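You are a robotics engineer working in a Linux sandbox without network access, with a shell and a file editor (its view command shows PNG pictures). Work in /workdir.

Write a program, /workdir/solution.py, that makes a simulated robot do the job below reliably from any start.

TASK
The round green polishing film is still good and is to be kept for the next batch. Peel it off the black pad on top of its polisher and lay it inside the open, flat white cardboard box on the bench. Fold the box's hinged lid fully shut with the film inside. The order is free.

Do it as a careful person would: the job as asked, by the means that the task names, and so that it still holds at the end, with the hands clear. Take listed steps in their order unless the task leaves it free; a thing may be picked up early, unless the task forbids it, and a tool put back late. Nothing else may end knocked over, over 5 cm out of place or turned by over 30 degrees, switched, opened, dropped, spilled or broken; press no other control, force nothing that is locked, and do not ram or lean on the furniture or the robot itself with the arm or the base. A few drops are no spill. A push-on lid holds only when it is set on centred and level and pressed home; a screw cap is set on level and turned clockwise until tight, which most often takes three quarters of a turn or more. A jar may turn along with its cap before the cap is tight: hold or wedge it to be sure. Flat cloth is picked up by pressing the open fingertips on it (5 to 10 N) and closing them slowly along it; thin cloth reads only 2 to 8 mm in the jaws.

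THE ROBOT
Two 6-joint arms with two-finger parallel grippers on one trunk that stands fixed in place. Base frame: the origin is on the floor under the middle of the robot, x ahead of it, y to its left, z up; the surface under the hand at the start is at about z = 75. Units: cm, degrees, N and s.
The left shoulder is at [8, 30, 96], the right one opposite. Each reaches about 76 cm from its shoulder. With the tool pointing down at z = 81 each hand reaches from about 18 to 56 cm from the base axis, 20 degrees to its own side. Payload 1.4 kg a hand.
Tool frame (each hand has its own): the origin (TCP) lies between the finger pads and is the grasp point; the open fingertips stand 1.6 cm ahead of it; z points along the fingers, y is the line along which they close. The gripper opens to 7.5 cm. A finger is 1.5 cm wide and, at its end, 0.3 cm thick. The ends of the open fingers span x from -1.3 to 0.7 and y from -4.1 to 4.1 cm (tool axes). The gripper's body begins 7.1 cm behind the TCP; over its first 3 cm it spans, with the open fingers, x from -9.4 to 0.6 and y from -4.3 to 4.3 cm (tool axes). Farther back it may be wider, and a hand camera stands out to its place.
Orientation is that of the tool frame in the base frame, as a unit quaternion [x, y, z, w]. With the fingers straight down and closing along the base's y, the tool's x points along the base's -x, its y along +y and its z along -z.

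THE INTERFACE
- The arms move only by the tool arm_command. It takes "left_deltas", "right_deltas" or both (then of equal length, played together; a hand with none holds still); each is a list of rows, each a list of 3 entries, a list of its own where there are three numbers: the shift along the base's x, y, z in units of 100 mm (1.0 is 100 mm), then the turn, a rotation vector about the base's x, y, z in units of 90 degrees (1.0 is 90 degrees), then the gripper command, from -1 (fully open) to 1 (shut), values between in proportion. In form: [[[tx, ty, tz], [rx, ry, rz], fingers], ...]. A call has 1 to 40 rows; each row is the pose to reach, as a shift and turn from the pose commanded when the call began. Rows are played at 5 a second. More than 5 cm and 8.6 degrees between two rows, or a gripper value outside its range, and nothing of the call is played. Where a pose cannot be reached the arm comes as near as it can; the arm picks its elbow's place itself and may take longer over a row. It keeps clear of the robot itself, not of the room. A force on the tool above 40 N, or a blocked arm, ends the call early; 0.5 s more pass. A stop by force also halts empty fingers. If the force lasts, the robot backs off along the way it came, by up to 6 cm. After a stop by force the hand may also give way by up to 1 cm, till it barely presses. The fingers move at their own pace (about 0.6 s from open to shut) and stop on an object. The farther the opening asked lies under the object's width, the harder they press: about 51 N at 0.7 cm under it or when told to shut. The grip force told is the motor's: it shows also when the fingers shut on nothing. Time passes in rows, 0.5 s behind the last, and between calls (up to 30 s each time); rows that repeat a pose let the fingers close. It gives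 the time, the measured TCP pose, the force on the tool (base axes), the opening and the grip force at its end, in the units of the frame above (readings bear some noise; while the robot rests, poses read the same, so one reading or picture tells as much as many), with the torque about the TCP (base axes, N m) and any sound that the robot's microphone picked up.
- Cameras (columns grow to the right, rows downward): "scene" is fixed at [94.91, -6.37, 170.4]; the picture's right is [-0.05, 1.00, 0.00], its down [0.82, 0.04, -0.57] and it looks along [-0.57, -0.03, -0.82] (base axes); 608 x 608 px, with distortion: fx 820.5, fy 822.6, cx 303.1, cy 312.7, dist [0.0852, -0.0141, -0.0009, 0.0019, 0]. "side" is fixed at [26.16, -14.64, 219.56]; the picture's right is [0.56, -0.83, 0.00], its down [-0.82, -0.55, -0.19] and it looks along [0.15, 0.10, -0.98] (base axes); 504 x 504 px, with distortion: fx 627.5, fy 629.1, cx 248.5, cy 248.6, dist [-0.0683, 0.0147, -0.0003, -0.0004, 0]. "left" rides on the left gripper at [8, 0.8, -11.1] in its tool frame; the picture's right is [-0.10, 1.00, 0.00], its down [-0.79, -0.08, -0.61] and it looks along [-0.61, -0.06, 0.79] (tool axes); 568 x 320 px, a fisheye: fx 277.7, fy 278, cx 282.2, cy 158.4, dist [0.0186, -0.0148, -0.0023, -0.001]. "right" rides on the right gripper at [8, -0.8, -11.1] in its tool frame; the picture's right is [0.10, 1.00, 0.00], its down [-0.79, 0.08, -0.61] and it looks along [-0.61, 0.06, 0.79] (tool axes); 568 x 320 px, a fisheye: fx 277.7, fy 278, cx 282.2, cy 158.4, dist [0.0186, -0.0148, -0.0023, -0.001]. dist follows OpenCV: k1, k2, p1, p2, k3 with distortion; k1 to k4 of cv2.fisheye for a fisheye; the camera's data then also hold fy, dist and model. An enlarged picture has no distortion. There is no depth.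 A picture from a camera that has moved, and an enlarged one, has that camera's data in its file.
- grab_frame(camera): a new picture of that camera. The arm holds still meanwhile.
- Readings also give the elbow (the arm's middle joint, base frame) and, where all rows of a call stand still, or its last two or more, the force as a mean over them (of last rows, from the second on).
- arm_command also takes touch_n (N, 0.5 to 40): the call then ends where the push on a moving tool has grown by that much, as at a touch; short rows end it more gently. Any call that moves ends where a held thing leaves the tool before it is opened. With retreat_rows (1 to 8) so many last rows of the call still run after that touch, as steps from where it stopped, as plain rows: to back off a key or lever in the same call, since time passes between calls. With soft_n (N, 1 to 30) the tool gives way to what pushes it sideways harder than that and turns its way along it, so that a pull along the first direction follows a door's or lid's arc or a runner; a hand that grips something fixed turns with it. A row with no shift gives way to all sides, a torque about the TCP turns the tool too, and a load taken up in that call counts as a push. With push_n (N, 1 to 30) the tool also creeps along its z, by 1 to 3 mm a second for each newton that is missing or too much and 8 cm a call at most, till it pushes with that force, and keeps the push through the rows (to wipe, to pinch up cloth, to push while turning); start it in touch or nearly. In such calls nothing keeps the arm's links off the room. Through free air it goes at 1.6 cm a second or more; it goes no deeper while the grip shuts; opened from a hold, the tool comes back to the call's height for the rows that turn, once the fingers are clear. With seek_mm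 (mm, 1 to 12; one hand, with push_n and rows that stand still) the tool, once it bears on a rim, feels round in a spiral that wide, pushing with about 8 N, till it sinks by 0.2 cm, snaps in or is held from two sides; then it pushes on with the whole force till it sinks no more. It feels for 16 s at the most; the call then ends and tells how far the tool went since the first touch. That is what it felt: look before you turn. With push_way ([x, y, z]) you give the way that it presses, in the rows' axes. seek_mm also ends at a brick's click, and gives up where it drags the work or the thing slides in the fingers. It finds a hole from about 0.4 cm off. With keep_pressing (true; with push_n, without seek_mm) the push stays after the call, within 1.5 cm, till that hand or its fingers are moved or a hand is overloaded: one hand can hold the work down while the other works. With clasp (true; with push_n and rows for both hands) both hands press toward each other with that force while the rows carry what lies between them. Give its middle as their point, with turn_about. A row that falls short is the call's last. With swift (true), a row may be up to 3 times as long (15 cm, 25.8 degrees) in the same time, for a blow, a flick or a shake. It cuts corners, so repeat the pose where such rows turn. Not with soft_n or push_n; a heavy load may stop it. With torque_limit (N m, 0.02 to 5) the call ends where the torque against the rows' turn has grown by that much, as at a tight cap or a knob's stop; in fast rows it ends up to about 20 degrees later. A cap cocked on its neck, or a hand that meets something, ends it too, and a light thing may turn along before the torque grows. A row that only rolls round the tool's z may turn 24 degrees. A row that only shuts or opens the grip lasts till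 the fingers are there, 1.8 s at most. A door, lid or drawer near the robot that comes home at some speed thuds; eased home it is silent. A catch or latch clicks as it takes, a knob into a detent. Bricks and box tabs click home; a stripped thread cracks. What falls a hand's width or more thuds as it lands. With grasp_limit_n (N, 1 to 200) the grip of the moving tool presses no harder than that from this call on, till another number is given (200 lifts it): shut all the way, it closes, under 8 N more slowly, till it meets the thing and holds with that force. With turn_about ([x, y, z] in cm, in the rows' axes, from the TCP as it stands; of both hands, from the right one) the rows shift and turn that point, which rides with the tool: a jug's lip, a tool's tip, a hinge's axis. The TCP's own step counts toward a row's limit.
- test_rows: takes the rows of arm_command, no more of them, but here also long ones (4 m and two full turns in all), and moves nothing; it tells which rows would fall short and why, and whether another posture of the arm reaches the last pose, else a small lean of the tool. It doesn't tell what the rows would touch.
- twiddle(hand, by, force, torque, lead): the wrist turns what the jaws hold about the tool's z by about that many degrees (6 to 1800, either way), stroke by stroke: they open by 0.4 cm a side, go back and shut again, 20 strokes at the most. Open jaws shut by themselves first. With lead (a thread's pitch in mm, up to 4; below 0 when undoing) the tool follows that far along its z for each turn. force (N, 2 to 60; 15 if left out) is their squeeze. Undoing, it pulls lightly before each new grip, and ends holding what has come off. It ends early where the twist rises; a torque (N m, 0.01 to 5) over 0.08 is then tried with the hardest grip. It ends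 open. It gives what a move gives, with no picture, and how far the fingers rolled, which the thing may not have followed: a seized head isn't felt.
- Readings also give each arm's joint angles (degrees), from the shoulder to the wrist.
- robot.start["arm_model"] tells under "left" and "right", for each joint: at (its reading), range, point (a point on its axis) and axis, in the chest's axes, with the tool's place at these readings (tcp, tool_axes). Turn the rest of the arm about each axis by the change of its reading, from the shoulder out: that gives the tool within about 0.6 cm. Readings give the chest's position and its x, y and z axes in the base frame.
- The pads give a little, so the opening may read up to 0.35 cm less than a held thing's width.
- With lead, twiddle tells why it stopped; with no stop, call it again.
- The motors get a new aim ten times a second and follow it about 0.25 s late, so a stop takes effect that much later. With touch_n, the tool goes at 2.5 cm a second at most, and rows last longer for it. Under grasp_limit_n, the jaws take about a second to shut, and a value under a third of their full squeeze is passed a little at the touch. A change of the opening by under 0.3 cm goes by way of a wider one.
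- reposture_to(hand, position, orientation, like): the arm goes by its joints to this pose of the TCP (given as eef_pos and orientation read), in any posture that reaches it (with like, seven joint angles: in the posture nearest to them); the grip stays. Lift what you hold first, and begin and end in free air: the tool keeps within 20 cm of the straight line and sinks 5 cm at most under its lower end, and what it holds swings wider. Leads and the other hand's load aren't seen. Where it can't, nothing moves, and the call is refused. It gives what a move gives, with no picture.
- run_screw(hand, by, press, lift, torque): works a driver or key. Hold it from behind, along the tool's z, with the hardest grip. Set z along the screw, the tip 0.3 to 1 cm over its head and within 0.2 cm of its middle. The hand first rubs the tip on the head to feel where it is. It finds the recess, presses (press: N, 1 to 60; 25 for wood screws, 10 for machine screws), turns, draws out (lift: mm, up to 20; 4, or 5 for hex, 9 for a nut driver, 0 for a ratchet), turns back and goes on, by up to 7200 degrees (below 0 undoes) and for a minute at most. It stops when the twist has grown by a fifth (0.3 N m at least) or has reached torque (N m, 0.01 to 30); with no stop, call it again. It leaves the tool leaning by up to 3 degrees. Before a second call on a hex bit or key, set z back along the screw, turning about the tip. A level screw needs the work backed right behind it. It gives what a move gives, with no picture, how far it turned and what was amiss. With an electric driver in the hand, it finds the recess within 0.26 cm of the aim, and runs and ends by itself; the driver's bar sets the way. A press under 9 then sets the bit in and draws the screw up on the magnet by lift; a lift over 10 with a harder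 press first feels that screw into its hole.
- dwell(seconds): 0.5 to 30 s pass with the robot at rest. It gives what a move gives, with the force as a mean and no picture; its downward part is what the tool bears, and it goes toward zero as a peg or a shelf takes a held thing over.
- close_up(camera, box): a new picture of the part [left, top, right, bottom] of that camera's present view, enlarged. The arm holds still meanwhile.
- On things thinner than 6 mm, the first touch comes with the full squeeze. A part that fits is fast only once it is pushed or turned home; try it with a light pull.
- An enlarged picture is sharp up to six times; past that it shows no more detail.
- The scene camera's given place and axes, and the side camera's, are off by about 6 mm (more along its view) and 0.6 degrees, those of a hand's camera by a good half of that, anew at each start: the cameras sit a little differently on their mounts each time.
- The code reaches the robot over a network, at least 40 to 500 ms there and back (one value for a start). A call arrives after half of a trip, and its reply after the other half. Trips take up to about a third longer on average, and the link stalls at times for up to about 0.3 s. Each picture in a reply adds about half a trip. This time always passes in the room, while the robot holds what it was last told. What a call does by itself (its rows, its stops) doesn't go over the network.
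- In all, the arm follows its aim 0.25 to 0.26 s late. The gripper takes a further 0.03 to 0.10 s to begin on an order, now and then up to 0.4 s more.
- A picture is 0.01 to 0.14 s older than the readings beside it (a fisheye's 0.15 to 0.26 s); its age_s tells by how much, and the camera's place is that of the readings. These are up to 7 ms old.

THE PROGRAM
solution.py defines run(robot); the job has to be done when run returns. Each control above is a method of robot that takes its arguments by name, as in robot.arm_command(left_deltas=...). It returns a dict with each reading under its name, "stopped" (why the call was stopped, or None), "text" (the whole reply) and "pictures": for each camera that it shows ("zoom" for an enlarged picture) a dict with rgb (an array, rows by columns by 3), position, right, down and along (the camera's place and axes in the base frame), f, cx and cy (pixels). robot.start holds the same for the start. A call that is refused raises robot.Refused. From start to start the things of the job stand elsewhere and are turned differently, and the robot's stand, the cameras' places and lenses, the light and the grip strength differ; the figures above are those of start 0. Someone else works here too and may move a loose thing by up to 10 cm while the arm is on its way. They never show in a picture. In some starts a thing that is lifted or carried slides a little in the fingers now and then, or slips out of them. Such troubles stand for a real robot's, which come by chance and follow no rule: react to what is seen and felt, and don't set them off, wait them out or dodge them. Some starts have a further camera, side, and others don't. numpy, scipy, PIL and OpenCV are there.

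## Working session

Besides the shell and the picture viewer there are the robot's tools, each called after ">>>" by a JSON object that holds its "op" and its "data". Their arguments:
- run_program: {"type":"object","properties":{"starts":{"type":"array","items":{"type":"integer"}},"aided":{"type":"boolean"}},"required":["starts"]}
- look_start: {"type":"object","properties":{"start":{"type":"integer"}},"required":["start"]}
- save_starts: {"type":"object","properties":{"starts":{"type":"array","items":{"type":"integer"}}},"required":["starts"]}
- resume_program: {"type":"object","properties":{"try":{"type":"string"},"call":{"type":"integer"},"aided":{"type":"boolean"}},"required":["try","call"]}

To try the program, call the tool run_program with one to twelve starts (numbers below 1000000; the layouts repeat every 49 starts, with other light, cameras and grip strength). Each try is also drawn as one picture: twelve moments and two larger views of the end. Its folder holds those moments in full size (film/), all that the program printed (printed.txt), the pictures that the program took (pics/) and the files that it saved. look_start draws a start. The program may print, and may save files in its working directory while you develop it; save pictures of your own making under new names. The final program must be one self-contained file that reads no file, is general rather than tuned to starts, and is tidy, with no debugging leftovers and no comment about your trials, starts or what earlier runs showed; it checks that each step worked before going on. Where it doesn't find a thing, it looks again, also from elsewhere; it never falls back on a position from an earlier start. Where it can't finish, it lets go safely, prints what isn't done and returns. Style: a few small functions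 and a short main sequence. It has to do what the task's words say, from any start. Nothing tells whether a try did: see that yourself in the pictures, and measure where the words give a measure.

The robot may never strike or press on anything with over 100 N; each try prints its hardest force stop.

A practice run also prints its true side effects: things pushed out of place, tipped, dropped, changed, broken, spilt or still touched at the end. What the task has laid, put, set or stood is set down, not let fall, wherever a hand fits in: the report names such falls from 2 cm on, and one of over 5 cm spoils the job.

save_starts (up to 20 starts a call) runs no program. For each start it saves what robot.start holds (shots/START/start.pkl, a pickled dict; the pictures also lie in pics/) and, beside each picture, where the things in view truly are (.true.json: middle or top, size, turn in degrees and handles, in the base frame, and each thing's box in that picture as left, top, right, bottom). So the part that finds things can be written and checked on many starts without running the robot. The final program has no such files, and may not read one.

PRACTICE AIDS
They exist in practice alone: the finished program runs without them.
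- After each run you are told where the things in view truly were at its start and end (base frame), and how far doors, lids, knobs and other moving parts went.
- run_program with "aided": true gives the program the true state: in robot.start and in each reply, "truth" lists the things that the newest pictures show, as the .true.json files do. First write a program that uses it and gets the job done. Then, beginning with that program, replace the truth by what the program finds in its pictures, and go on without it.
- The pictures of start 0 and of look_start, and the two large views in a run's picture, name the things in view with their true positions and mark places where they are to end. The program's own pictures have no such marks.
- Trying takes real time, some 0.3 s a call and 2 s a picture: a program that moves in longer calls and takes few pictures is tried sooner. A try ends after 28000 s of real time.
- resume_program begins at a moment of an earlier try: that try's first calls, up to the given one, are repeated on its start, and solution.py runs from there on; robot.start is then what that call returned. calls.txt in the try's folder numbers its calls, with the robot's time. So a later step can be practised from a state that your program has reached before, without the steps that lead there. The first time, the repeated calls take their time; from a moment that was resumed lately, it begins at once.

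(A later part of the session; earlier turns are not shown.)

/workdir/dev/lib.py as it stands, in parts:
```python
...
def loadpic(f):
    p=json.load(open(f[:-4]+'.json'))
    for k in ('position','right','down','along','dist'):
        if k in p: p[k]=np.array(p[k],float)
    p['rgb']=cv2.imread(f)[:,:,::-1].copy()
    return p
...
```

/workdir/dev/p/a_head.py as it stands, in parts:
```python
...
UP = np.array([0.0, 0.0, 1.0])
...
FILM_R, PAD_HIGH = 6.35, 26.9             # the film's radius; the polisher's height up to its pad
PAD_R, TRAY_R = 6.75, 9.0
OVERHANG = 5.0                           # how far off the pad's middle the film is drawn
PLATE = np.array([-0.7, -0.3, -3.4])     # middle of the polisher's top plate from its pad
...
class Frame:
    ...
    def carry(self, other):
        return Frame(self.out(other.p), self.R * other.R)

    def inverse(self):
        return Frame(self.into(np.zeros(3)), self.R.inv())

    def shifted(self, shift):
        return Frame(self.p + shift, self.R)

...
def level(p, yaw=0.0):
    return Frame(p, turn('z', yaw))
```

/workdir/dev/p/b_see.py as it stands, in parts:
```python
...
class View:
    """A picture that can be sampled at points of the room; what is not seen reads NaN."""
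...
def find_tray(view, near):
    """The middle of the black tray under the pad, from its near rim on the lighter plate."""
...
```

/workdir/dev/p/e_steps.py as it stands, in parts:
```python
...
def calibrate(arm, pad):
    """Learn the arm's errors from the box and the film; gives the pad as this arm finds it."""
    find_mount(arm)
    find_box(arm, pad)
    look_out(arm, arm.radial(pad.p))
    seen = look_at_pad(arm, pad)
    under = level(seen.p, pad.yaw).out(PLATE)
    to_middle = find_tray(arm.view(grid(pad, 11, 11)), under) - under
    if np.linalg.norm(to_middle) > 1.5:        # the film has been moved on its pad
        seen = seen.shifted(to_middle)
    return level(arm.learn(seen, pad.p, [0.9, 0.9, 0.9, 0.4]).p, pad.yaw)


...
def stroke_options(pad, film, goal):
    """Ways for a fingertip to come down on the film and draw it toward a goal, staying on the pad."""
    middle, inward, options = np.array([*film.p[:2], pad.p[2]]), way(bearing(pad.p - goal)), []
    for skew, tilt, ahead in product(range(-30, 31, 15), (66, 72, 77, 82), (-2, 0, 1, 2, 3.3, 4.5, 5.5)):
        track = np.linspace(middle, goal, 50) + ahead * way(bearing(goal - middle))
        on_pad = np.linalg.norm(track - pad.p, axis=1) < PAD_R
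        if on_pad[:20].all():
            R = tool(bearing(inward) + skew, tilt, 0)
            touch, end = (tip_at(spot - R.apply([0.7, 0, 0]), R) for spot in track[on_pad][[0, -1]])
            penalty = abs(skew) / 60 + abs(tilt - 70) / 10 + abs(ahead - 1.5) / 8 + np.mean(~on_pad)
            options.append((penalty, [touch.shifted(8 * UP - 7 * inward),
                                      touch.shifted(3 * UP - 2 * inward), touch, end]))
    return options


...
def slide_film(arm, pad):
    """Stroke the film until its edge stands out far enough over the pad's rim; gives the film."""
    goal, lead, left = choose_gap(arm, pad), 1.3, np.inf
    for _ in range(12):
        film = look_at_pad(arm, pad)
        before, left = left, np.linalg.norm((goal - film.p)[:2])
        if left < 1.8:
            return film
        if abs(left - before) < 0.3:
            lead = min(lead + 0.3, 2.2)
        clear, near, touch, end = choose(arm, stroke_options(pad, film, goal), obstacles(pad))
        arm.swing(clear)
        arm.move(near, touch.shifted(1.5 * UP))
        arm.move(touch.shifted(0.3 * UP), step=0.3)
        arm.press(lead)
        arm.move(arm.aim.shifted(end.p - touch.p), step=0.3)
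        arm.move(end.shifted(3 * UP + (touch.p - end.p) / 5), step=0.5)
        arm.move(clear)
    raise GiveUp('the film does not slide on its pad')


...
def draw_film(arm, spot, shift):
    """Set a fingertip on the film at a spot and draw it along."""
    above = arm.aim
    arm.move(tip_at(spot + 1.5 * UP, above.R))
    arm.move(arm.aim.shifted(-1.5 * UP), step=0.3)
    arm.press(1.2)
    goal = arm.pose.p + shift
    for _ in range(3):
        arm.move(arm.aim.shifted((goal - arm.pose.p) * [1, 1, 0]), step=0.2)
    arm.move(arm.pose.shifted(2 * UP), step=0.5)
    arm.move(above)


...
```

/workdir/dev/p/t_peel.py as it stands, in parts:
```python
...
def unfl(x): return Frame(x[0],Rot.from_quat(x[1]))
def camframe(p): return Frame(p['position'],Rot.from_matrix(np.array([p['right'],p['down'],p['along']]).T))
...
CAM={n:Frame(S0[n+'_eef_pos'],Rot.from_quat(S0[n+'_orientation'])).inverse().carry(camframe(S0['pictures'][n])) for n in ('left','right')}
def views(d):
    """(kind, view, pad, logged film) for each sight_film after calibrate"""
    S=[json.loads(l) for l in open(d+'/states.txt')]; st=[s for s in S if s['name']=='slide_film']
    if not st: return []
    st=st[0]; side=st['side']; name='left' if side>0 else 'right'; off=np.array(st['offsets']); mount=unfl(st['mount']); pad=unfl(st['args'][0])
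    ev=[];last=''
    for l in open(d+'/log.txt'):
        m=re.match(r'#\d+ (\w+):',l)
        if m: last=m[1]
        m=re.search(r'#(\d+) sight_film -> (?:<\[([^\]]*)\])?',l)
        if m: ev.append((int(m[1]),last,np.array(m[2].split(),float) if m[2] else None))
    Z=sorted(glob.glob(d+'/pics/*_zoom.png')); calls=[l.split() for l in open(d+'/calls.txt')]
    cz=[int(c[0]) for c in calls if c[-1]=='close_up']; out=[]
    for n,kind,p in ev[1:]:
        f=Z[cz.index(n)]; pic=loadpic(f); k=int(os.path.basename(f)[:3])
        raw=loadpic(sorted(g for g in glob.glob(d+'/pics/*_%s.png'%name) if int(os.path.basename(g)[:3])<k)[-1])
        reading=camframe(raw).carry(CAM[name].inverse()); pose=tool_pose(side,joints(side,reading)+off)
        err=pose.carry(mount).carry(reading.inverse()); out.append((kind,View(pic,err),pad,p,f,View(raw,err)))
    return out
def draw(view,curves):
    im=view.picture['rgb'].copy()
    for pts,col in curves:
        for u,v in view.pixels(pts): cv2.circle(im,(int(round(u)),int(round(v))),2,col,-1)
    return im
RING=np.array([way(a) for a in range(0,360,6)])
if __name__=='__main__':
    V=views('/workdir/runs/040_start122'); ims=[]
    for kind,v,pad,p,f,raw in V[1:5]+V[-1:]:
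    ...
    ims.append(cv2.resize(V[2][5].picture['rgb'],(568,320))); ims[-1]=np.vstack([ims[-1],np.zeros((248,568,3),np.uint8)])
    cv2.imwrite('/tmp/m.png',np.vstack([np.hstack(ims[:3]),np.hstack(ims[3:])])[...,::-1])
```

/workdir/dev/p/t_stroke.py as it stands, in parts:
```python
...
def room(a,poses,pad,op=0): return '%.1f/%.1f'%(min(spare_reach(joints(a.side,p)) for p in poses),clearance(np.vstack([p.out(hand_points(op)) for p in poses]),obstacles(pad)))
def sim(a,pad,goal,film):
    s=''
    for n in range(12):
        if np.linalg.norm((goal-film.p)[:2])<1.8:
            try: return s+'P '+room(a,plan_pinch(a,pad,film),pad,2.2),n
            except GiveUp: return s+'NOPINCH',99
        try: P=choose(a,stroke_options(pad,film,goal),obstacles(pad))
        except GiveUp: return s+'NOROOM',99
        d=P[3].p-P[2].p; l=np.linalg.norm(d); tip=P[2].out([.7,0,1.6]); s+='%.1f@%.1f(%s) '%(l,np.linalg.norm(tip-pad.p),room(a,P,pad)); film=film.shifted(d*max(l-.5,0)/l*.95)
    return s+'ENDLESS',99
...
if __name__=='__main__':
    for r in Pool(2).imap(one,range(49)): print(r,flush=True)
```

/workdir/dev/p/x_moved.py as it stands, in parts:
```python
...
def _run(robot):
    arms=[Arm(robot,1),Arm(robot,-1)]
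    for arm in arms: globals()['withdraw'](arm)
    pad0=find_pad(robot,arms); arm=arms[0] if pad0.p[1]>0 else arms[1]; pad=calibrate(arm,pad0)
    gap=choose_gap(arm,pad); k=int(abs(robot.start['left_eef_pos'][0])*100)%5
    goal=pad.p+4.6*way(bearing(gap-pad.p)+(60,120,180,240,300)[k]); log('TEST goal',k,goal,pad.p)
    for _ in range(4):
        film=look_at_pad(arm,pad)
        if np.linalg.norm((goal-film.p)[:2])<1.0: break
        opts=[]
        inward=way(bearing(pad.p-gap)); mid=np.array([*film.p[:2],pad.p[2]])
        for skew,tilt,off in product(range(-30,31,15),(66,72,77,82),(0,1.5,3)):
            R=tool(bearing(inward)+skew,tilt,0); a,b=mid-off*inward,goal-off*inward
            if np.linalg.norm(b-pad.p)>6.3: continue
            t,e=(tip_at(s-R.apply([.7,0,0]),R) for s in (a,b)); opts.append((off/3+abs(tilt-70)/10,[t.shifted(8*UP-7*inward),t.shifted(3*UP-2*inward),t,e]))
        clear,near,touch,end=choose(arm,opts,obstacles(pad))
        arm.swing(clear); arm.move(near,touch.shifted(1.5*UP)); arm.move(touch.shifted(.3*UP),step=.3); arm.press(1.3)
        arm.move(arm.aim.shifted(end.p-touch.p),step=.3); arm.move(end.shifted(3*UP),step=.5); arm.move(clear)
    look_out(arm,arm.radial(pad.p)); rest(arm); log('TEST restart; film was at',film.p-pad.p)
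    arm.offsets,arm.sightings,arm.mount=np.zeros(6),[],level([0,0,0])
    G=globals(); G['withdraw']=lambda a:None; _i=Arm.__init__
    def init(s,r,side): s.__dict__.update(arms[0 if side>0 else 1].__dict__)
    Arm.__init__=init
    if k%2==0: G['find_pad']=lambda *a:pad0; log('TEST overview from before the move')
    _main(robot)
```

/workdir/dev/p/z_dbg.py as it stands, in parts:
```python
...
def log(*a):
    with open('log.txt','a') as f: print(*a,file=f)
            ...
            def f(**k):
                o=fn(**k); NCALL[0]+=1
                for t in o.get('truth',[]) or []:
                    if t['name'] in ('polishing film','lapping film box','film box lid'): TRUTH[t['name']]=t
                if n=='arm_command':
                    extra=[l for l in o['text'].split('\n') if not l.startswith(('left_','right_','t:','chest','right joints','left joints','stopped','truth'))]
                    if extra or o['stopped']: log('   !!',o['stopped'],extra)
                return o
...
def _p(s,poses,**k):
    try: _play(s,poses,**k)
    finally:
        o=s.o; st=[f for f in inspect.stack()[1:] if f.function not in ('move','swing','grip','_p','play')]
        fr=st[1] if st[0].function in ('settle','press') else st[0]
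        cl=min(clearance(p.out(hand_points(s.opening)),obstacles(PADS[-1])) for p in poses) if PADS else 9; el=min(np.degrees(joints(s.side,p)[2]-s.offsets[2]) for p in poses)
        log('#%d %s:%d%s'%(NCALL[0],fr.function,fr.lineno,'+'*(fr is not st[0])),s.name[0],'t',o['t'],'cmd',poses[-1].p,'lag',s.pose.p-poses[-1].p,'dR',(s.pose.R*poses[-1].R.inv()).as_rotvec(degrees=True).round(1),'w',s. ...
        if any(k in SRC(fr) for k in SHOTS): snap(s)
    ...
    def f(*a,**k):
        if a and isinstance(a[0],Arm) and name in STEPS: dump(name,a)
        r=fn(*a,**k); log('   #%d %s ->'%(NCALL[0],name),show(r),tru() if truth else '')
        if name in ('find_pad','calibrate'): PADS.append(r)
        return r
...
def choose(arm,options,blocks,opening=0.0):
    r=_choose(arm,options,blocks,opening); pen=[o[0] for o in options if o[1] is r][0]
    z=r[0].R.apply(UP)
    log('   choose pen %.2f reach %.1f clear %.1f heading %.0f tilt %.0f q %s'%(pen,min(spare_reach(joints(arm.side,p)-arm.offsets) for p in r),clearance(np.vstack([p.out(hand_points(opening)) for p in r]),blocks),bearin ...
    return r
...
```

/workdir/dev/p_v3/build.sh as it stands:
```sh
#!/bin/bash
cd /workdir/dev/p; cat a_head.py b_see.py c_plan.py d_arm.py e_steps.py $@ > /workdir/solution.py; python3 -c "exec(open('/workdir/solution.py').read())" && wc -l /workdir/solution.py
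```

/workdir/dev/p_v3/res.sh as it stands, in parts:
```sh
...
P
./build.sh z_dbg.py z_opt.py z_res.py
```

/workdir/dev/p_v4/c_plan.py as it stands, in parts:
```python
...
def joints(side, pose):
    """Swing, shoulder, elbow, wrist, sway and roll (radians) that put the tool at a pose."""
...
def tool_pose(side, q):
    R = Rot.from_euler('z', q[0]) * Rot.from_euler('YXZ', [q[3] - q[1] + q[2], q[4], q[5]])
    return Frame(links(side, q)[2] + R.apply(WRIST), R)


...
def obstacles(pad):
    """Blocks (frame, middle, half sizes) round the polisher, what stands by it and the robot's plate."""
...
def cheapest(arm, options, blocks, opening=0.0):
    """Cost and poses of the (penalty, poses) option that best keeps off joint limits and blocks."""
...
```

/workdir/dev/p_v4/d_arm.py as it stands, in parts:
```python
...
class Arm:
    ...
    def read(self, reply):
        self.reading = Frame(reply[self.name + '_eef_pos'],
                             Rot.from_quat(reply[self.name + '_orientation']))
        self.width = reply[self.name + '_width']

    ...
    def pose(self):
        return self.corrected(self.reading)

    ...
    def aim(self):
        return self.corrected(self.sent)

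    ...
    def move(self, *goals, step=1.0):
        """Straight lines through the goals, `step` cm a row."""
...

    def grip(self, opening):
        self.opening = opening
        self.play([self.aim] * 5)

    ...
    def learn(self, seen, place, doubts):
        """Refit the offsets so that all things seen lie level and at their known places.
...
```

```bash
cd /workdir/dev/p; python3 - <<'E'
s=open('d_arm.py').read()
s=s.replace('''    def grip(self, opening):''','''    def drag(self, goal):
        """Draw a pressed fingertip along, leading the aim on until the hand is over the goal."""
        for _ in range(3):
            miss = (goal - self.pose.p) * [1, 1, 0]
            if np.linalg.norm(miss) < 0.15:
                return
            self.move(self.aim.shifted(miss), step=0.25)

    def grip(self, opening):''')
open('d_arm.py','w').write(s)
s=open('e_steps.py').read()
s=s.replace('''        arm.move(arm.aim.shifted(end.p - touch.p), step=0.3)
        arm.move(end.shifted(3 * UP + (touch.p - end.p) / 5), step=0.5)
''','''        arm.drag(end.p)
        arm.move(end.shifted(3 * UP), step=0.5)
''')
s=s.replace('''    goal = arm.pose.p + shift
    for _ in range(3):
        arm.move(arm.aim.shifted((goal - arm.pose.p) * [1, 1, 0]), step=0.2)
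''','''    arm.drag(arm.pose.p + shift)
''')
s=s.replace("axis=1) < PAD_R\n","axis=1) < PAD_R - 0.45\n").replace("if left < 1.8:","if left < 1.5:")
s=s.replace('''    if np.linalg.norm(to_middle) > 1.5:        # the film has been moved on its pad
        seen = seen.shifted(to_middle)
    return level(arm.learn(seen, pad.p, [0.9, 0.9, 0.9, 0.4]).p, pad.yaw)
''','''    doubts = [0.9, 0.9, 0.9, 0.4]
    if np.linalg.norm(to_middle) > 1.5:        # the film has been moved on its pad
        seen, doubts = seen.shifted(to_middle), [5, 5, 0.9, 0.6]
    return level(arm.learn(seen, pad.p, doubts).p, pad.yaw)
''')
open('e_steps.py','w').write(s)
s=open('a_head.py').read(); s=s.replace("OVERHANG = 5.0","OVERHANG = 4.7"); open('a_head.py','w').write(s)
s=open('z_dbg.py').read(); s=s.replace("in ('settle','press')","in ('settle','press','drag')"); open('z_dbg.py','w').write(s)
s=open('t_stroke.py').read(); s=s.replace("<1.8","<1.5").replace("max(l-.5,0)/l*.95",".88"); open('t_stroke.py','w').write(s)
s=open('x_moved.py').read(); s=s.replace("clear,near,touch,end=choose(arm,opts,obstacles(pad))","P=cheapest(arm,opts,obstacles(pad))[1]\n        if P is None: break\n        clear,near,touch,end=P").replace("arm.move(arm.aim.shifted(end.p-touch.p),step=.3)","arm.drag(end.p)"); open('x_moved.py','w').write(s)
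E
time python3 t_stroke.py | cut -c12- | sort | uniq -c
```

```text
      1 2.5 | 3.0@3.3(3.7/2.3) 1.7@4.6(2.9/2.6) P 5.2/1.7 123322023323
      3 2.5 | 3.0@3.3(4.1/3.3) 1.7@4.6(3.4/3.5) P 8.5/2.1 113232023342
      7 3.7 | 3.0@3.3(2.9/3.4) 2.1@3.6(3.2/3.4) P 8.7/2.6 123322013332
      1 3.7 | 3.0@3.3(3.2/3.0) 1.7@4.6(3.7/2.4) P 4.6/2.6 122221022322
      1 3.7 | 3.0@3.3(3.4/2.3) 2.1@3.6(3.6/2.4) P 3.9/1.7 123221023332
      1 3.7 | 3.0@3.3(3.5/2.2) 2.1@3.6(3.6/2.3) P 6.4/1.3 12332102XX22
     19 5.0 | 4.2@2.0(3.6/2.9) P 8.1/2.1 112222022232
      1 5.0 | 4.2@2.0(3.6/3.4) P 7.5/2.1 112222022232
      2 5.0 | 4.2@2.0(3.6/3.4) P 8.7/2.1 112222022232
      1 5.0 | 4.2@2.0(4.3/3.4) P 7.5/2.1 112222012232
      1 5.0 | 4.2@2.0(4.6/3.4) P 7.1/2.1 112222022232
      2 5.0 | 4.2@2.0(5.2/2.9) P 8.8/2.1 112222022232
      1 5.0 | 4.2@2.0(5.3/3.4) P 8.4/2.1 112222022232
      1 5.0 | 4.2@2.0(5.7/3.4) P 8.2/2.1 112222022232
      3 5.0 | 4.2@2.0(6.6/3.4) P 9.1/2.1 112222022232
      2 5.0 | 4.2@2.0(6.8/3.4) P 7.8/2.1 112222022232
      1 5.0 | 4.2@2.0(7.9/3.4) P 8.7/2.1 112222022232
      1 5.0 | 4.2@2.0(8.8/3.4) P 9.4/2.1 112222022232
real	3m51.067s
user	7m11.932s
sys	0m0.432s
```

```bash
cd /workdir/dev/p; sed -i 's/on_pad\[:20\]/on_pad[:15]/' e_steps.py; python3 - <<'E'
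s=open('t_stroke.py').read()
s=s.replace("s+='%.1f@%.1f(%s) '%(l,np.linalg.norm(tip-pad.p),room(a,P,pad))","s+='%.1f@%.1f t%.0f(%s) '%(l,np.linalg.norm(tip-pad.p),np.degrees(np.arccos(-P[2].R.apply(UP)[2])),room(a,P,pad))").replace("imap(one,range(49))","imap(one,eval(sys.argv[1]))")
open('t_stroke.py','w').write(s)
E
python3 t_stroke.py "[0,5,15,16,19,24,46]"; ./build.sh z_dbg.py z_opt.py x_moved.py
```

```text
 0 d+0 old 5.0 | 4.2@2.0 t72(3.6/2.9) P 8.1/2.1 112222022232
 5 d+0 old 3.7 | 3.0@3.3 t72(2.9/3.4) 2.1@3.6 t72(3.2/3.4) P 8.7/2.6 123322013332
15 d+0 old 2.5 | 1.7@4.5 t72(3.3/3.4) 2.7@3.5 t77(4.3/3.4) P 8.5/2.1 113342023342
16 d+0 old 3.7 | 3.0@3.3 t77(3.4/2.3) 2.1@3.6 t77(3.6/2.4) P 3.9/1.7 123221023332
19 d-0 old 3.7 | 3.0@3.3 t82(3.2/3.0) 1.7@4.6 t72(3.7/2.4) P 4.6/2.6 122221022322
24 d+0 old 2.5 | 1.7@4.5 t72(2.8/2.6) 1.4@4.8 t72(3.0/2.6) 1.5@4.8 t72(3.0/2.6) P 5.2/1.7 134322023423
46 d+0 old 3.7 | 3.0@3.3 t82(3.5/2.2) 2.1@3.6 t82(3.6/2.3) P 6.4/1.3 12332102XX22
1034 /workdir/solution.py
```

>>> {"op": "run_program", "data": {"starts": [171,175,193,177]}}

```text
start 171: the program ran to its end; ended at 430 s after 197 calls; force stops 0; side effects: none; picture: runs/046_start171/film.png
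truly, at the start (base frame, cm): polishing film middle [76.9, 17.6, 101.9]; lapping film box middle [53.5, -1.3, 75.7], turned -167.0 degrees; film box lid middle [55.9, -12.1, 82.3], turned to 125.0 degrees (shut 0.0, open 125.0); bottle cap middle [52.8, 19.8, 90.2], turned -25.0 degrees; water bottle middle [52.8, 19.8, 82.8], turned -25.0 degrees; masking tape roll middle [47.4, 29.5, 76.0], turned -15.0 degrees; rubber polishing pad middle [60.2, 38.5, 81.5], turned -48.0 degrees; rubber polishing pad middle [60.5, 38.1, 81.5], turned -48.0 degrees; rubber polishing pad middle [60.9, 37.7, 81.5], turned -48.0 degrees; rubber polishing pad middle [61.3, 37.3, 81.5], turned -48.0 degrees; rubber polishing pad middle [61.7, 36.9, 81.5], turned -48.0 degrees; start key middle [34.8, 36.4, 87.0], slid to -0.0 (shut 0.0, open 0.1); mains switch middle [35.4, 33.1, 78.5], turned to 12.0 degrees (shut -12.0, open 12.0); clear plastic tub middle [63.6, 34.6, 78.7], turned -48.0 degrees; clear key middle [33.2, 38.0, 87.0], slid to -0.0 (shut 0.0, open 0.1); clear plastic bag middle [67.5, 30.6, 82.4]
truly, at the end (base frame, cm): polishing film middle [77.4, 21.0, 101.9]; lapping film box middle [53.5, -1.3, 75.7], turned -167.0 degrees; film box lid middle [55.9, -12.1, 82.3], turned to 125.0 degrees (shut 0.0, open 125.0); front left clamp lever middle [62.1, 17.7, 104.3], turned to 0.5 degrees (shut 0.0, open 115.0); back left clamp lever middle [76.0, 31.3, 104.3], turned to 0.0 degrees (shut 0.0, open 115.0); rubber polishing pad middle [77.3, 17.2, 101.6], turned -46.0 degrees; platen middle [77.3, 17.1, 100.8], turned to 45.8 degrees (shut 0.0, open 360.0); front right clamp lever middle [40.5, 36.9, 104.3], turned to 112.0 degrees (shut 0.0, open 115.0); front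 right clamp lever middle [77.6, 2.8, 104.3], turned to 0.0 degrees (shut 0.0, open 115.0); bottle cap middle [52.8, 19.8, 90.2], turned -25.0 degrees; back right clamp lever middle [55.6, 52.2, 104.3], turned to 115.0 degrees (shut 0.0, open 115.0); back right clamp lever middle [90.7, 15.5, 104.3], turned to 0.0 degrees (shut 0.0, open 115.0); second fibre polisher middle [74.8, 15.1, 91.2], turned -46.0 degrees; mode key middle [61.8, 10.4, 87.0], slid to -0.0 (shut 0.0, open 0.1); clear plastic bag middle [67.5, 30.6, 82.4]; up key middle [63.3, 8.8, 87.0], slid to -0.0 (shut 0.0, open 0.1)
truly, parts that move: film box lid turns from 0 (shut) to 125 (open) degrees: 125 at the start, 125 to 125 on the way, 125 at the end; start key slides from 0 (shut) to 1 (open) mm: -0 at the start, -0 to -0 on the way, -0 at the end; mains switch turns from -12 (shut) to 12 (open) degrees: 12 at the start, 12 to 12 on the way, 12 at the end; clear key slides from 0 (shut) to 1 (open) mm: -0 at the start, -0 to -0 on the way, -0 at the end; front right clamp lever turns from 0 (shut) to 115 (open) degrees: 112 at the start, 0 to 112 on the way, 0 at the end; jog key slides from 0 (shut) to 1 (open) mm: -0 at the start, -0 to -0 on the way, -0 at the end; down key slides from 0 (shut) to 1 (open) mm: -0 at the start, -0 to -0 on the way, -0 at the end; up key slides from 0 (shut) to 1 (open) mm: -0 at the start, -0 to -0 on the way, -0 at the end
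Not done: the film is not in the box and the lid is not shut (the film could not be pinched).

start 175: the program ran to its end; ended at 344 s after 152 calls; force stops 0; side effects: none; picture: runs/046_start175/film.png
truly, at the start (base frame, cm): polishing film middle [71.8, 3.1, 101.9]; lapping film box middle [42.3, 12.4, 75.7], turned 4.0 degrees; film box lid middle [41.5, 23.4, 82.3], turned to 125.0 degrees (shut 0.0, open 125.0); waste water tub middle [51.0, -28.5, 80.0], turned -90.0 degrees; short-tailed cable coil middle [37.4, 52.3, 76.1], turned -90.0 degrees; bottle cap middle [56.3, 21.7, 90.2], turned -70.0 degrees; water bottle middle [56.3, 21.7, 82.8], turned -70.0 degrees; mains switch middle [53.4, 43.4, 78.5], turned to 12.0 degrees (shut -12.0, open 12.0); bottle cap middle [66.0, -40.5, 90.2], turned -70.0 degrees; water bottle middle [66.0, -40.5, 82.8], turned -70.0 degrees; start key middle [55.4, 46.2, 87.0], slid to -0.0 (shut 0.0, open 0.1); mains switch middle [53.9, -5.2, 78.5], turned to 12.0 degrees (shut -12.0, open 12.0); clear key middle [55.4, 48.4, 87.0], slid to -0.0 (shut 0.0, open 0.1); masking tape roll middle [59.4, 32.3, 76.0], turned -60.0 degrees; start key middle [55.9, -2.5, 87.0], slid to -0.0 (shut 0.0, open 0.1); jog key middle [55.4, 50.6, 87.0], slid to -0.0 (shut 0.0, open 0.1)
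truly, at the end (base frame, cm): polishing film middle [42.7, 12.1, 75.4]; lapping film box middle [42.4, 12.2, 75.7], turned 4.0 degrees; film box lid middle [42.4, 12.1, 76.5], turned to -0.0 degrees (shut 0.0, open 125.0); front left clamp lever middle [61.4, 13.6, 104.3], turned to 0.0 degrees (shut 0.0, open 115.0); bottle cap middle [56.3, 21.7, 90.2], turned -70.0 degrees; mode key middle [56.1, 8.7, 87.0], slid to -0.0 (shut 0.0, open 0.1); up key middle [56.0, 6.5, 87.0], slid to -0.0 (shut 0.0, open 0.1); water bottle middle [56.3, 21.7, 82.8], turned -70.0 degrees; down key middle [56.0, 4.2, 87.0], slid to -0.0 (shut 0.0, open 0.1); jog key middle [56.0, 2.0, 87.0], slid to -0.0 (shut 0.0, open 0.1); front right clamp lever middle [59.7, 42.4, 104.3], turned to 112.0 degrees (shut 0.0, open 115.0); clear key middle [55.9, -0.3, 87.0], slid to -0.0 (shut 0.0, open 0.1); start key middle [55.9, -2.5, 87.0], slid to -0.0 (shut 0.0, open 0.1); rubber polishing pad middle [71.8, 3.1, 101.6], turned -90.0 degrees; platen middle [71.8, 3.1, 100.8], turned to -0.0 degrees (shut 0.0, open 360.0); front right clamp lever middle [61.9, -7.9, 104.3], turned to 0.0 degrees (shut 0.0, open 115.0)
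truly, parts that move: film box lid turns from 0 (shut) to 125 (open) degrees: 125 at the start, -0 to 125 on the way, -0 at the end; mains switch turns from -12 (shut) to 12 (open) degrees: 12 at the start, 12 to 12 on the way, 12 at the end; start key slides from 0 (shut) to 1 (open) mm: -0 at the start, -0 to -0 on the way, -0 at the end; mains switch turns from -12 (shut) to 12 (open) degrees: 12 at the start, 12 to 12 on the way, 12 at the end; clear key slides from 0 (shut) to 1 (open) mm: -0 at the start, -0 to -0 on the way, -0 at the end; jog key slides from 0 (shut) to 1 (open) mm: -0 at the start, -0 to -0 on the way, -0 at the end; mains switch turns from -12 (shut) to 12 (open) degrees: 12 at the start, 12 to 12 on the way, 12 at the end; front right clamp lever turns from 0 (shut) to 115 (open) degrees: 0 at the start, 0 to 112 on the way, 112 at the end
Done: the film lies in the box and the lid is shut.

start 193: the program ran to its end; ended at 353 s after 160 calls; force stops 0; side effects: none; picture: runs/046_start193/film.png
truly, at the start (base frame, cm): polishing film middle [76.9, 31.7, 101.9]; lapping film box middle [59.3, 8.9, 75.7], turned 125.0 degrees; film box lid middle [50.1, 2.6, 82.3], turned to 125.0 degrees (shut 0.0, open 125.0); bottle cap middle [52.8, 33.9, 90.2], turned -25.0 degrees; water bottle middle [52.8, 33.9, 82.8], turned -25.0 degrees; masking tape roll middle [47.4, 43.6, 76.0], turned -15.0 degrees; mains switch middle [35.4, 47.2, 78.5], turned to 12.0 degrees (shut -12.0, open 12.0); start key middle [34.8, 50.6, 87.0], slid to -0.0 (shut 0.0, open 0.1); mode key middle [61.8, 24.6, 87.0], slid to -0.0 (shut 0.0, open 0.1); clear key middle [33.2, 52.2, 87.0], slid to -0.0 (shut 0.0, open 0.1);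 up key middle [63.3, 23.0, 87.0], slid to -0.0 (shut 0.0, open 0.1); jog key middle [31.6, 53.8, 87.0], slid to -0.0 (shut 0.0, open 0.1); front right clamp lever middle [40.5, 51.0, 104.3], turned to 112.0 degrees (shut 0.0, open 115.0); down key middle [64.9, 21.4, 87.0], slid to -0.0 (shut 0.0, open 0.1); down key middle [30.1, 55.3, 87.0], slid to -0.0 (shut 0.0, open 0.1); front left clamp lever middle [62.1, 31.8, 104.3], turned to 0.0 degrees (shut 0.0, open 115.0)
truly, at the end (base frame, cm): polishing film middle [59.5, 9.2, 75.5]; lapping film box middle [59.3, 9.0, 75.7], turned 125.0 degrees; film box lid middle [59.4, 9.0, 76.5], turned to -0.0 degrees (shut 0.0, open 125.0); front left clamp lever middle [62.1, 31.8, 104.3], turned to -0.0 degrees (shut 0.0, open 115.0); bottle cap middle [52.8, 33.9, 90.2], turned -25.0 degrees; mode key middle [61.8, 24.6, 87.0], slid to -0.0 (shut 0.0, open 0.1); up key middle [63.3, 23.0, 87.0], slid to -0.0 (shut 0.0, open 0.1); down key middle [64.9, 21.4, 87.0], slid to -0.0 (shut 0.0, open 0.1); jog key middle [66.5, 19.8, 87.0], slid to -0.0 (shut 0.0, open 0.1); clear key middle [68.0, 18.2, 87.0], slid to -0.0 (shut 0.0, open 0.1); water bottle middle [52.8, 33.9, 82.8], turned -25.0 degrees; start key middle [69.6, 16.6, 87.0], slid to -0.0 (shut 0.0, open 0.1); front right clamp lever middle [77.6, 17.0, 104.3], turned to 0.0 degrees (shut 0.0, open 115.0); rubber polishing pad middle [76.9, 31.8, 101.6], turned -45.0 degrees; platen middle [76.9, 31.7, 100.8], turned to -0.0 degrees (shut 0.0, open 360.0); front right clamp lever middle [40.5, 51.0, 104.3], turned to 112.0 degrees (shut 0.0, open 115.0)
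truly, parts that move: film box lid turns from 0 (shut) to 125 (open) degrees: 125 at the start, 0 to 125 on the way, -0 at the end; mains switch turns from -12 (shut) to 12 (open) degrees: 12 at the start, 12 to 12 on the way, 12 at the end; start key slides from 0 (shut) to 1 (open) mm: -0 at the start, -0 to -0 on the way, -0 at the end; mode key slides from 0 (shut) to 1 (open) mm: -0 at the start, -0 to -0 on the way, -0 at the end; clear key slides from 0 (shut) to 1 (open) mm: -0 at the start, -0 to -0 on the way, -0 at the end; up key slides from 0 (shut) to 1 (open) mm: -0 at the start, -0 to -0 on the way, -0 at the end; jog key slides from 0 (shut) to 1 (open) mm: -0 at the start, -0 to -0 on the way, -0 at the end; front right clamp lever turns from 0 (shut) to 115 (open) degrees: 112 at the start, 0 to 112 on the way, 0 at the end
Done: the film lies in the box and the lid is shut.

start 177: the program ran to its end; ended at 326 s after 147 calls; force stops 0; side effects: none; picture: runs/046_start177/film.png
truly, at the start (base frame, cm): polishing film middle [71.8, -1.9, 101.9]; lapping film box middle [40.5, 5.6, 75.7], turned -178.0 degrees; film box lid middle [40.8, -5.5, 82.3], turned to 125.0 degrees (shut 0.0, open 125.0); waste water tub middle [51.0, -33.5, 80.0], turned -90.0 degrees; mains switch middle [53.4, 38.4, 78.5], turned to 12.0 degrees (shut -12.0, open 12.0); start key middle [55.4, 41.2, 87.0], slid to -0.0 (shut 0.0, open 0.1); clear key middle [55.4, 43.4, 87.0], slid to -0.0 (shut 0.0, open 0.1); bottle cap middle [56.3, 16.7, 90.2], turned -70.0 degrees; short-tailed cable coil middle [37.4, 47.3, 76.1], turned -90.0 degrees; water bottle middle [56.3, 16.7, 82.8], turned -70.0 degrees; jog key middle [55.4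, 45.6, 87.0], slid to -0.0 (shut 0.0, open 0.1); masking tape roll middle [59.4, 27.3, 76.0], turned -60.0 degrees; down key middle [55.4, 47.9, 87.0], slid to -0.0 (shut 0.0, open 0.1); up key middle [55.4, 50.1, 87.0], slid to -0.0 (shut 0.0, open 0.1); mains switch middle [53.9, -10.2, 78.5], turned to 12.0 degrees (shut -12.0, open 12.0); front right clamp lever middle [59.7, 37.4, 104.3], turned to 112.0 degrees (shut 0.0, open 115.0)
truly, at the end (base frame, cm): polishing film middle [40.8, 5.8, 75.5]; lapping film box middle [40.5, 5.6, 75.7], turned -178.0 degrees; film box lid middle [40.5, 5.7, 76.5], turned to -0.0 degrees (shut 0.0, open 125.0); front right clamp lever middle [61.9, -12.9, 104.3], turned to 0.0 degrees (shut 0.0, open 115.0); clear key middle [55.9, -5.3, 87.0], slid to -0.0 (shut 0.0, open 0.1); jog key middle [56.0, -3.0, 87.0], slid to -0.0 (shut 0.0, open 0.1); start key middle [55.9, -7.5, 87.0], slid to -0.0 (shut 0.0, open 0.1); down key middle [56.0, -0.8, 87.0], slid to -0.0 (shut 0.0, open 0.1); up key middle [56.0, 1.5, 87.0], slid to -0.0 (shut 0.0, open 0.1); mode key middle [56.1, 3.7, 87.0], slid to -0.0 (shut 0.0, open 0.1); front left clamp lever middle [61.4, 8.6, 104.3], turned to 0.0 degrees (shut 0.0, open 115.0); mains switch middle [53.9, -10.2, 78.5], turned to 12.0 degrees (shut -12.0, open 12.0); bottle cap middle [56.3, 16.7, 90.2], turned -70.0 degrees; platen crank middle [71.1, -2.2, 100.0], turned to 0.0 degrees (shut 0.0, open 360.0); rubber polishing pad middle [71.8, -2.0, 101.6], turned -90.0 degrees; platen middle [71.8, -1.9, 100.8], turned to -0.0 degrees (shut 0.0, open 360.0)
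truly, parts that move: film box lid turns from 0 (shut) to 125 (open) degrees: 125 at the start, -0 to 125 on the way, -0 at the end; mains switch turns from -12 (shut) to 12 (open) degrees: 12 at the start, 12 to 12 on the way, 12 at the end; start key slides from 0 (shut) to 1 (open) mm: -0 at the start, -0 to -0 on the way, -0 at the end; clear key slides from 0 (shut) to 1 (open) mm: -0 at the start, -0 to -0 on the way, -0 at the end; jog key slides from 0 (shut) to 1 (open) mm: -0 at the start, -0 to -0 on the way, -0 at the end; down key slides from 0 (shut) to 1 (open) mm: -0 at the start, -0 to -0 on the way, -0 at the end; up key slides from 0 (shut) to 1 (open) mm: -0 at the start, -0 to -0 on the way, -0 at the end; mains switch turns from -12 (shut) to 12 (open) degrees: 12 at the start, 12 to 12 on the way, 12 at the end
Done: the film lies in the box and the lid is shut.
```

```bash
cd /workdir/runs; grep -E "TEST|find_pad ->|find_tray|calibrate ->|sight_film|fit_film|peel_film ->|choose|offsets|peel_film:|!!" 046_start171/log.txt | sed -E 's/ +/ /g; s/heading.*//; s/dR.*w /w /' | awk '/TEST restart/{f=1} f||/TEST|calibrate|find_pad/{print}' | grep -v sight_film | cut -c1-130 | head -60
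```

```text
 #7 find_pad -> <[ 76.52 16.96 101.9 ] yaw 44.0 tilt [0. 0.]> 
 #22 calibrate -> <[ 78.01 17.37 102.04] yaw 44.0 tilt [0. 0.]> 
TEST goal 1 [ 76.74 12.95 102.04] [ 78.01 17.37 102.04]
TEST restart; film was at [-1.2 -4.22 0.13]
 fit_film -> <[ 76.61 12.6 101.93] yaw 0.1 tilt [ 0. -0.1]> clear 0.73 [0.78 0.77 0.76 0.61]
 #53 find_pad -> <[ 76.62 12.61 101.9 ] yaw 45.3 tilt [0. 0.]> 
 offsets [-0. -0.1 0.1 0.2 -0.2 0.2]
 fit_film -> <[ 77.29 13.87 102. ] yaw 0.5 tilt [-0.5 1.2]> clear 0.71 [0.74 0.78 0.69 0.63]
 #68 find_tray -> [81.01 17.56 98.6 ] 
 offsets [-1.8 0.3 0. 1.1 0.3 1.5]
 #68 calibrate -> <[ 80.6 15.74 101.97] yaw 45.3 tilt [0. 0.]> 
 fit_film -> <[ 76.41 11.3 102.11] yaw -1.0 tilt [-0. 0.4]> clear 0.53 [0.77 0.77 0.28 0.32]
 choose pen 2.37 reach 2.3 clear 0.5 
 fit_film -> <[ 76.38 11. 102.19] yaw 1.0 tilt [-0.2 0.5]> clear 0.47 [0.75 0.76 0.25 0.13]
 choose pen 2.37 reach 2.3 clear 0.3 
 fit_film -> <[ 76.61 14.87 102.22] yaw -0.4 tilt [-0.1 0.8]> clear 0.70 [0.79 0.78 0.74 0.49]
 choose pen 1.93 reach 2.2 clear 1.7 
 fit_film -> <[ 76.88 17.11 102.17] yaw 0.1 tilt [-0.1 0.9]> clear 0.75 [0.71 0.78 0.75 0.77]
 choose pen 1.51 reach 2.1 clear 2.6 
 fit_film -> <[ 77.14 18.45 102.13] yaw -0.5 tilt [-0.1 1.1]> clear 0.75 [0.66 0.78 0.77 0.78]
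 choose pen 2.00 reach 4.3 clear 1.9 
#123 peel_film:697 l t 273.4 cmd [ 63.93 24.09 112.93] lag [ 0.21 -0.13 -0.71] w 0.01 F [ 7.1 -0.2 4.1] cl 3.7 el 45
#124 peel_film:698 l t 275.6 cmd [ 67.15 22.72 106.93] lag [-0.23 0.1 0.68] w 0.01 F [-2.8 0.7 2. ] cl 4.6 el 54
 fit_film -> <[ 77.88 18.09 101.96] yaw -0.1 tilt [0.4 1. ]> clear 0.74 [0.76 0.78 0.63 0.79]
#127 peel_film:701+ l t 278.9 cmd [ 69.27 21.76 102.76] lag [-0.38 0.13 0.14] w 2.2 F [-6.1 -0.7 -1.2] cl 1.9 el 56
#128 peel_film:701+ l t 279.8 cmd [ 69.65 21.63 102.62] lag [-0.33 0.16 0.16] w 2.2 F [-8. -0.3 -0.7] cl 1.7 el 55
#129 peel_film:702+ l t 281.6 cmd [ 72.03 20.59 102.76] lag [-0.78 0.68 0.46] w 2.21 F [-16.1 2.2 -1.4] cl 1.6 el 42
#130 peel_film:702+ l t 282.9 cmd [ 72.81 19.91 102.3 ] lag [-0.83 1.46 0.87] w 2.2 F [-16.4 1.1 -2. ] cl 0.5 el 41
#131 peel_film:703 l t 284.6 cmd [ 69.27 21.76 102.76] lag [ 0.22 0.02 -0.66] w 2.23 F [13.3 -0.1 0.9] cl 1.3 el 45
#132 peel_film:704 l t 286.5 cmd [ 69.27 21.76 102.76] lag [ 0.08 -0.06 -0.87] w 0.0 F [7.1 0. 0.3] cl 1.9 el 56
#133 peel_film:706 l t 288.9 cmd [ 69.27 21.76 106.76] lag [ 0.15 -0.03 -0.95] w 0.0 F [-5.5 -0.4 -3.5] cl 2.3 el 47
#134 peel_film:707 l t 291.4 cmd [ 63.93 24.09 112.93] lag [ 0.45 -0.18 -0.32] w 0.0 F [6.6 0.3 0.8] cl 4.4 el 49
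 fit_film -> <[ 77.48 18.27 102.02] yaw -0.7 tilt [-0. 1.1]> clear 0.74 [0.65 0.78 0.77 0.78]
 choose pen 2.00 reach 3.8 clear 1.8 
#138 peel_film:697 l t 308.7 cmd [ 64.37 24.12 112.82] lag [ 0.06 -0.06 -0.35] w 0.0 F [-6.2 -1.7 -3. ] cl 3.9 el 44
#139 peel_film:698 l t 311.1 cmd [ 67.56 22.69 106.82] lag [-0.14 0.17 0.63] w 0.0 F [6.1 1.5 2.8] cl 4.6 el 52
 fit_film -> <[ 78.21 17.88 101.95] yaw -0.2 tilt [0.3 1. ]> clear 0.72 [0.74 0.76 0.6 0.78]
#142 peel_film:701+ l t 314.7 cmd [ 69.67 21.69 102.35] lag [-0.32 0.11 0.42] w 2.21 F [-6.6 -0.4 -1.1] cl 1.7 el 54
#143 peel_film:701+ l t 315.8 cmd [ 69.98 21.58 101.93] lag [-0.17 0.12 0.63] w 2.21 F [2.6 1.2 1.9] cl 1.6 el 54
#144 peel_film:701+ l t 316.6 cmd [ 69.83 21.57 101.72] lag [-0.07 0.13 0.75] w 2.21 F [-2.7 0.1 0.8] cl 1.5 el 54
#145 peel_film:701+ l t 317.6 cmd [ 69.73 21.56 101.6 ] lag [-0.03 0.13 0.66] w 2.21 F [-8.5 -0.8 0.3] cl 1.5 el 54
#146 peel_film:702+ l t 319.5 cmd [ 72.4 20.47 102.35] lag [-0.77 0.7 0.43] w 2.22 F [-16.7 0.8 -1.2] cl 1.1 el 40
#147 peel_film:702+ l t 320.9 cmd [ 73.17 19.77 101.93] lag [-0.93 1.39 0.9 ] w 2.22 F [-1.8 5. 4.6] cl 0.3 el 38
#148 peel_film:703 l t 322.6 cmd [ 69.67 21.69 102.35] lag [ 0.3 0.09 -0.43] w 2.2 F [8.6 0.9 0.9] cl 1.0 el 42
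#149 peel_film:704 l t 324.5 cmd [ 69.67 21.69 102.35] lag [ 0.18 0.08 -0.6 ] w 0.01 F [ 4.5 -0.1 0.5] cl 1.7 el 54
#150 peel_film:706 l t 326.9 cmd [ 69.67 21.69 106.35] lag [ 0.14 0.06 -1.3 ] w 0.01 F [ 0.1 0.1 -1.7] cl 2.1 el 45
#151 peel_film:707 l t 329.4 cmd [ 64.37 24.12 112.82] lag [ 0.36 0. -0.4 ] w 0.01 F [ 7.3 -0.2 2.8] cl 4.5 el 47
 fit_film -> <[ 77.62 18.02 102.06] yaw 0.6 tilt [-0. 1.1]> clear 0.74 [0.65 0.78 0.76 0.78]
 choose pen 2.00 reach 4.1 clear 1.8 
#155 peel_film:697 l t 347.7 cmd [ 64.35 23.49 112.86] lag [ 0.2 -0.09 -0.73] w 0.01 F [8. 0.8 2.4] cl 4.0 el 45
#156 peel_film:698 l t 349.8 cmd [ 67.58 22.16 106.86] lag [-0.24 0.14 0.57] w 0.01 F [-2. 1. 0.8] cl 4.0 el 54
 fit_film -> <[ 78.32 17.65 101.97] yaw 0.0 tilt [0.4 1.1]> clear 0.77 [0.74 0.77 0.77 0.78]
#159 peel_film:701+ l t 353.4 cmd [ 69.67 21.21 101.97] lag [-0.2 0.2 0.72] w 2.16 F [-1.8 1. 2.1] cl 1.8 el 56
#160 peel_film:701+ l t 354.4 cmd [ 69.86 21.02 101.25] lag [-0.14 0.22 1.06] w 2.16 F [ 0.6 -0.5 2. ] cl 1.8 el 56
#161 peel_film:701+ l t 355.2 cmd [ 69.81 21. 100.91] lag [-0.04 0.22 1.09] w 2.16 F [-1.3 0.3 0.6] cl 1.8 el 56
#162 peel_film:702+ l t 357.0 cmd [ 72.44 20.07 101.97] lag [-1.42 -0.66 -0.06] w 2.24 F [-17. 1.3 -2.3] cl 0.7 el 42
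#163 peel_film:703 l t 358.3 cmd [ 69.67 21.21 101.97] lag [ 0.14 -0.65 -0.07] w 2.2 F [ 6.7 -0.7 1.4] cl 1.6 el 47
#164 peel_film:704 l t 360.1 cmd [ 69.67 21.21 101.97] lag [ 0.11 -0.45 -0.37] w 0.0 F [5.5 0.3 0.8] cl 1.8 el 56
#165 peel_film:706 l t 362.5 cmd [ 69.67 21.21 105.97] lag [ 0.03 -0.22 -1.22] w 0.0 F [-0.8 -0.4 -2.2] cl 2.0 el 48
#166 peel_film:707 l t 364.9 cmd [ 64.35 23.49 112.86] lag [ 0.35 -0.02 -0.36] w 0.0 F [7.8 0.3 2.5] cl 4.0 el 49
```

```bash
cd /workdir/runs; grep -E "find_tray|calibrate ->" 04[56]_*/log.txt | cut -c1-90 | sed -E 's/ +/ /g' | paste - - | sed -E 's/log.txt//g; s/yaw.*//' ; grep -B3 -m1 find_tray 046_start171/log.txt | cut -c1-120
cd /workdir/dev/p; cat > t_tray2.py <<'E'
from t_peel import *
def calviews(d):
    """views at calibration: (view of the film, last view before learning, film as seen)"""
    S=[json.loads(l) for l in open(d+'/states.txt')]; calls=[l.split() for l in open(d+'/calls.txt')]; cz=[int(c[0]) for c in calls if c[-1]=='close_up']; Z=sorted(glob.glob(d+'/pics/*_zoom.png'))
    out=[]; ev=[]; off=np.zeros(6); pend=False
    for l in open(d+'/log.txt'):
        m=re.search(r'offsets \[([^\]]*)\]',l)
        if m: prev,off=off,np.radians(np.array(m[1].split(),float))
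        m=re.search(r'#(\d+) sight_film -> <\[([^\]]*)\]',l)
        if m: n,p=int(m[1]),np.array(m[2].split(),float)
        m=re.search(r'#(\d+) calibrate -> <\[[^\]]*\] yaw (\S+)',l)
        if m: ev.append((n,int(m[1]),p,prev,float(m[2])))
    for n,n2,p,off,yaw in ev:
        st=[s for s in S if s['call']<=n][-1]; side=st['side']; name='left' if side>0 else 'right'; mount=unfl(st['mount']); vs=[]
        for c in (n,n2):
            f=Z[cz.index(c)]; k=int(os.path.basename(f)[:3])
            raw=loadpic(sorted(g for g in glob.glob(d+'/pics/*_%s.png'%name) if int(os.path.basename(g)[:3])<k)[-1])
            reading=camframe(raw).carry(CAM[name].inverse()); pose=tool_pose(side,joints(side,reading)+off); err=pose.carry(mount).carry(reading.inverse())
            vs.append(View(loadpic(f),err))
        out.append((vs[1],View(raw,err),level(p,yaw)))
    return out
if __name__=='__main__':
    ims=[]
    for d in ['046_start171','045_start171','046_start193']:
        for v,raw,film in calviews('/workdir/runs/'+d):
            t=find_tray(v,film.out(PLATE)); print(d,t-film.out(PLATE))
            ims.append(cv2.resize(draw(v,[(t+9*RING,(255,0,0)),(film.p+FILM_R*RING,(0,0,255))]),(450,450)))
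    cv2.imwrite('/tmp/m.png',np.vstack([np.hstack(ims[0::2]),np.hstack(ims[1::2])])[...,::-1])
E
python3 t_tray2.py
```

```text
045_start164/: #22 find_tray -> [66.7 -8.4 97.94] 	045_start164/: #22 calibrate -> <[ 67.24 -6.7 101.95] 
045_start164/: #85 find_tray -> [66.79 -8.27 97.56] 	045_start164/: #85 calibrate -> <[ 69.19 -10.11 101.81] 
045_start166/: #30 find_tray -> [ 73.66 -27.35 98.84] 	045_start166/: #30 calibrate -> <[ 74.33 -27.75 101.98] 
045_start166/: #102 find_tray -> [ 73.79 -27.22 98.83] 	045_start166/: #102 calibrate -> <[ 74.31 -27.75 102.01] 
045_start169/: #22 find_tray -> [ 59.06 -48.79 99.24] 	045_start169/: #22 calibrate -> <[ 60.17 -48.7 102. ] 
045_start169/: #54 find_tray -> [ 59.1 -48.78 99.2 ] 	045_start169/: #54 calibrate -> <[ 60.23 -48.74 102.33] 
045_start171/: #22 find_tray -> [78.12 16.94 98.7 ] 	045_start171/: #22 calibrate -> <[ 77.18 16.92 102.23] 
045_start171/: #74 find_tray -> [76.53 18.19 98.6 ] 	045_start171/: #74 calibrate -> <[ 76.58 13.49 101.77] 
045_start172/: #22 find_tray -> [70.84 -7.89 98.81] 	045_start172/: #22 calibrate -> <[ 71.87 -7.7 101.78] 
045_start175/: #22 find_tray -> [70.8 3.71 98.84] 	045_start175/: #22 calibrate -> <[ 71.41 3.35 101.87] 
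046_start171/: #22 find_tray -> [78.17 16.83 98.65] 	046_start171/: #22 calibrate -> <[ 78.01 17.37 102.04] 
046_start171/: #68 find_tray -> [81.01 17.56 98.6 ] 	046_start171/: #68 calibrate -> <[ 80.6 15.74 101.97] 
046_start175/: #22 find_tray -> [70.8 3.69 98.87] 	046_start175/: #22 calibrate -> <[ 71.4 3.31 101.87] 
046_start175/: #68 find_tray -> [70.55 3.63 98.93] 	046_start175/: #68 calibrate -> <[ 71.27 3.25 102.16] 
046_start177/: #22 find_tray -> [70.76 -2.11 98.59] 	046_start177/: #22 calibrate -> <[ 71.8 -2.29 101.69] 
046_start177/: #42 find_tray -> [70.77 -2.59 98.8 ] 	046_start177/: #42 calibrate -> <[ 71.82 -2.3 101.79] 
046_start193/: #22 find_tray -> [76.82 31.16 99.34] 	046_start193/: #22 calibrate -> <[ 76.61 31.16 102.13] 
046_start193/: #43 find_tray -> [76.64 30.96 99.23] 	046_start193/: #43 calibrate -> <[ 76.63 31.17 102.17] 
   fit_film -> <[ 77.06  18.13 102.05] yaw 0.7 tilt [-0.6  2.1]> clear 0.77 [0.78 0.78 0.76 0.77]
   #20 find_film -> <[ 77.06  18.13 102.05] yaw 0.7 tilt [-0.6  2.1]> 
   #20 sight_film -> <[ 77.06  18.13 102.05] yaw 0.7 tilt [-0.6  2.1]> 
   #22 find_tray -> [78.17 16.83 98.65] 
046_start171 [ 1.6 -0.4  0. ]
046_start171 [-0.8  4.4  0. ]
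045_start171 [ 1.6 -0.6  0. ]
045_start171 [-1.2  3.4  0. ]
046_start193 [0.  0.2 0. ]
046_start193 [0.  0.2 0. ]
```

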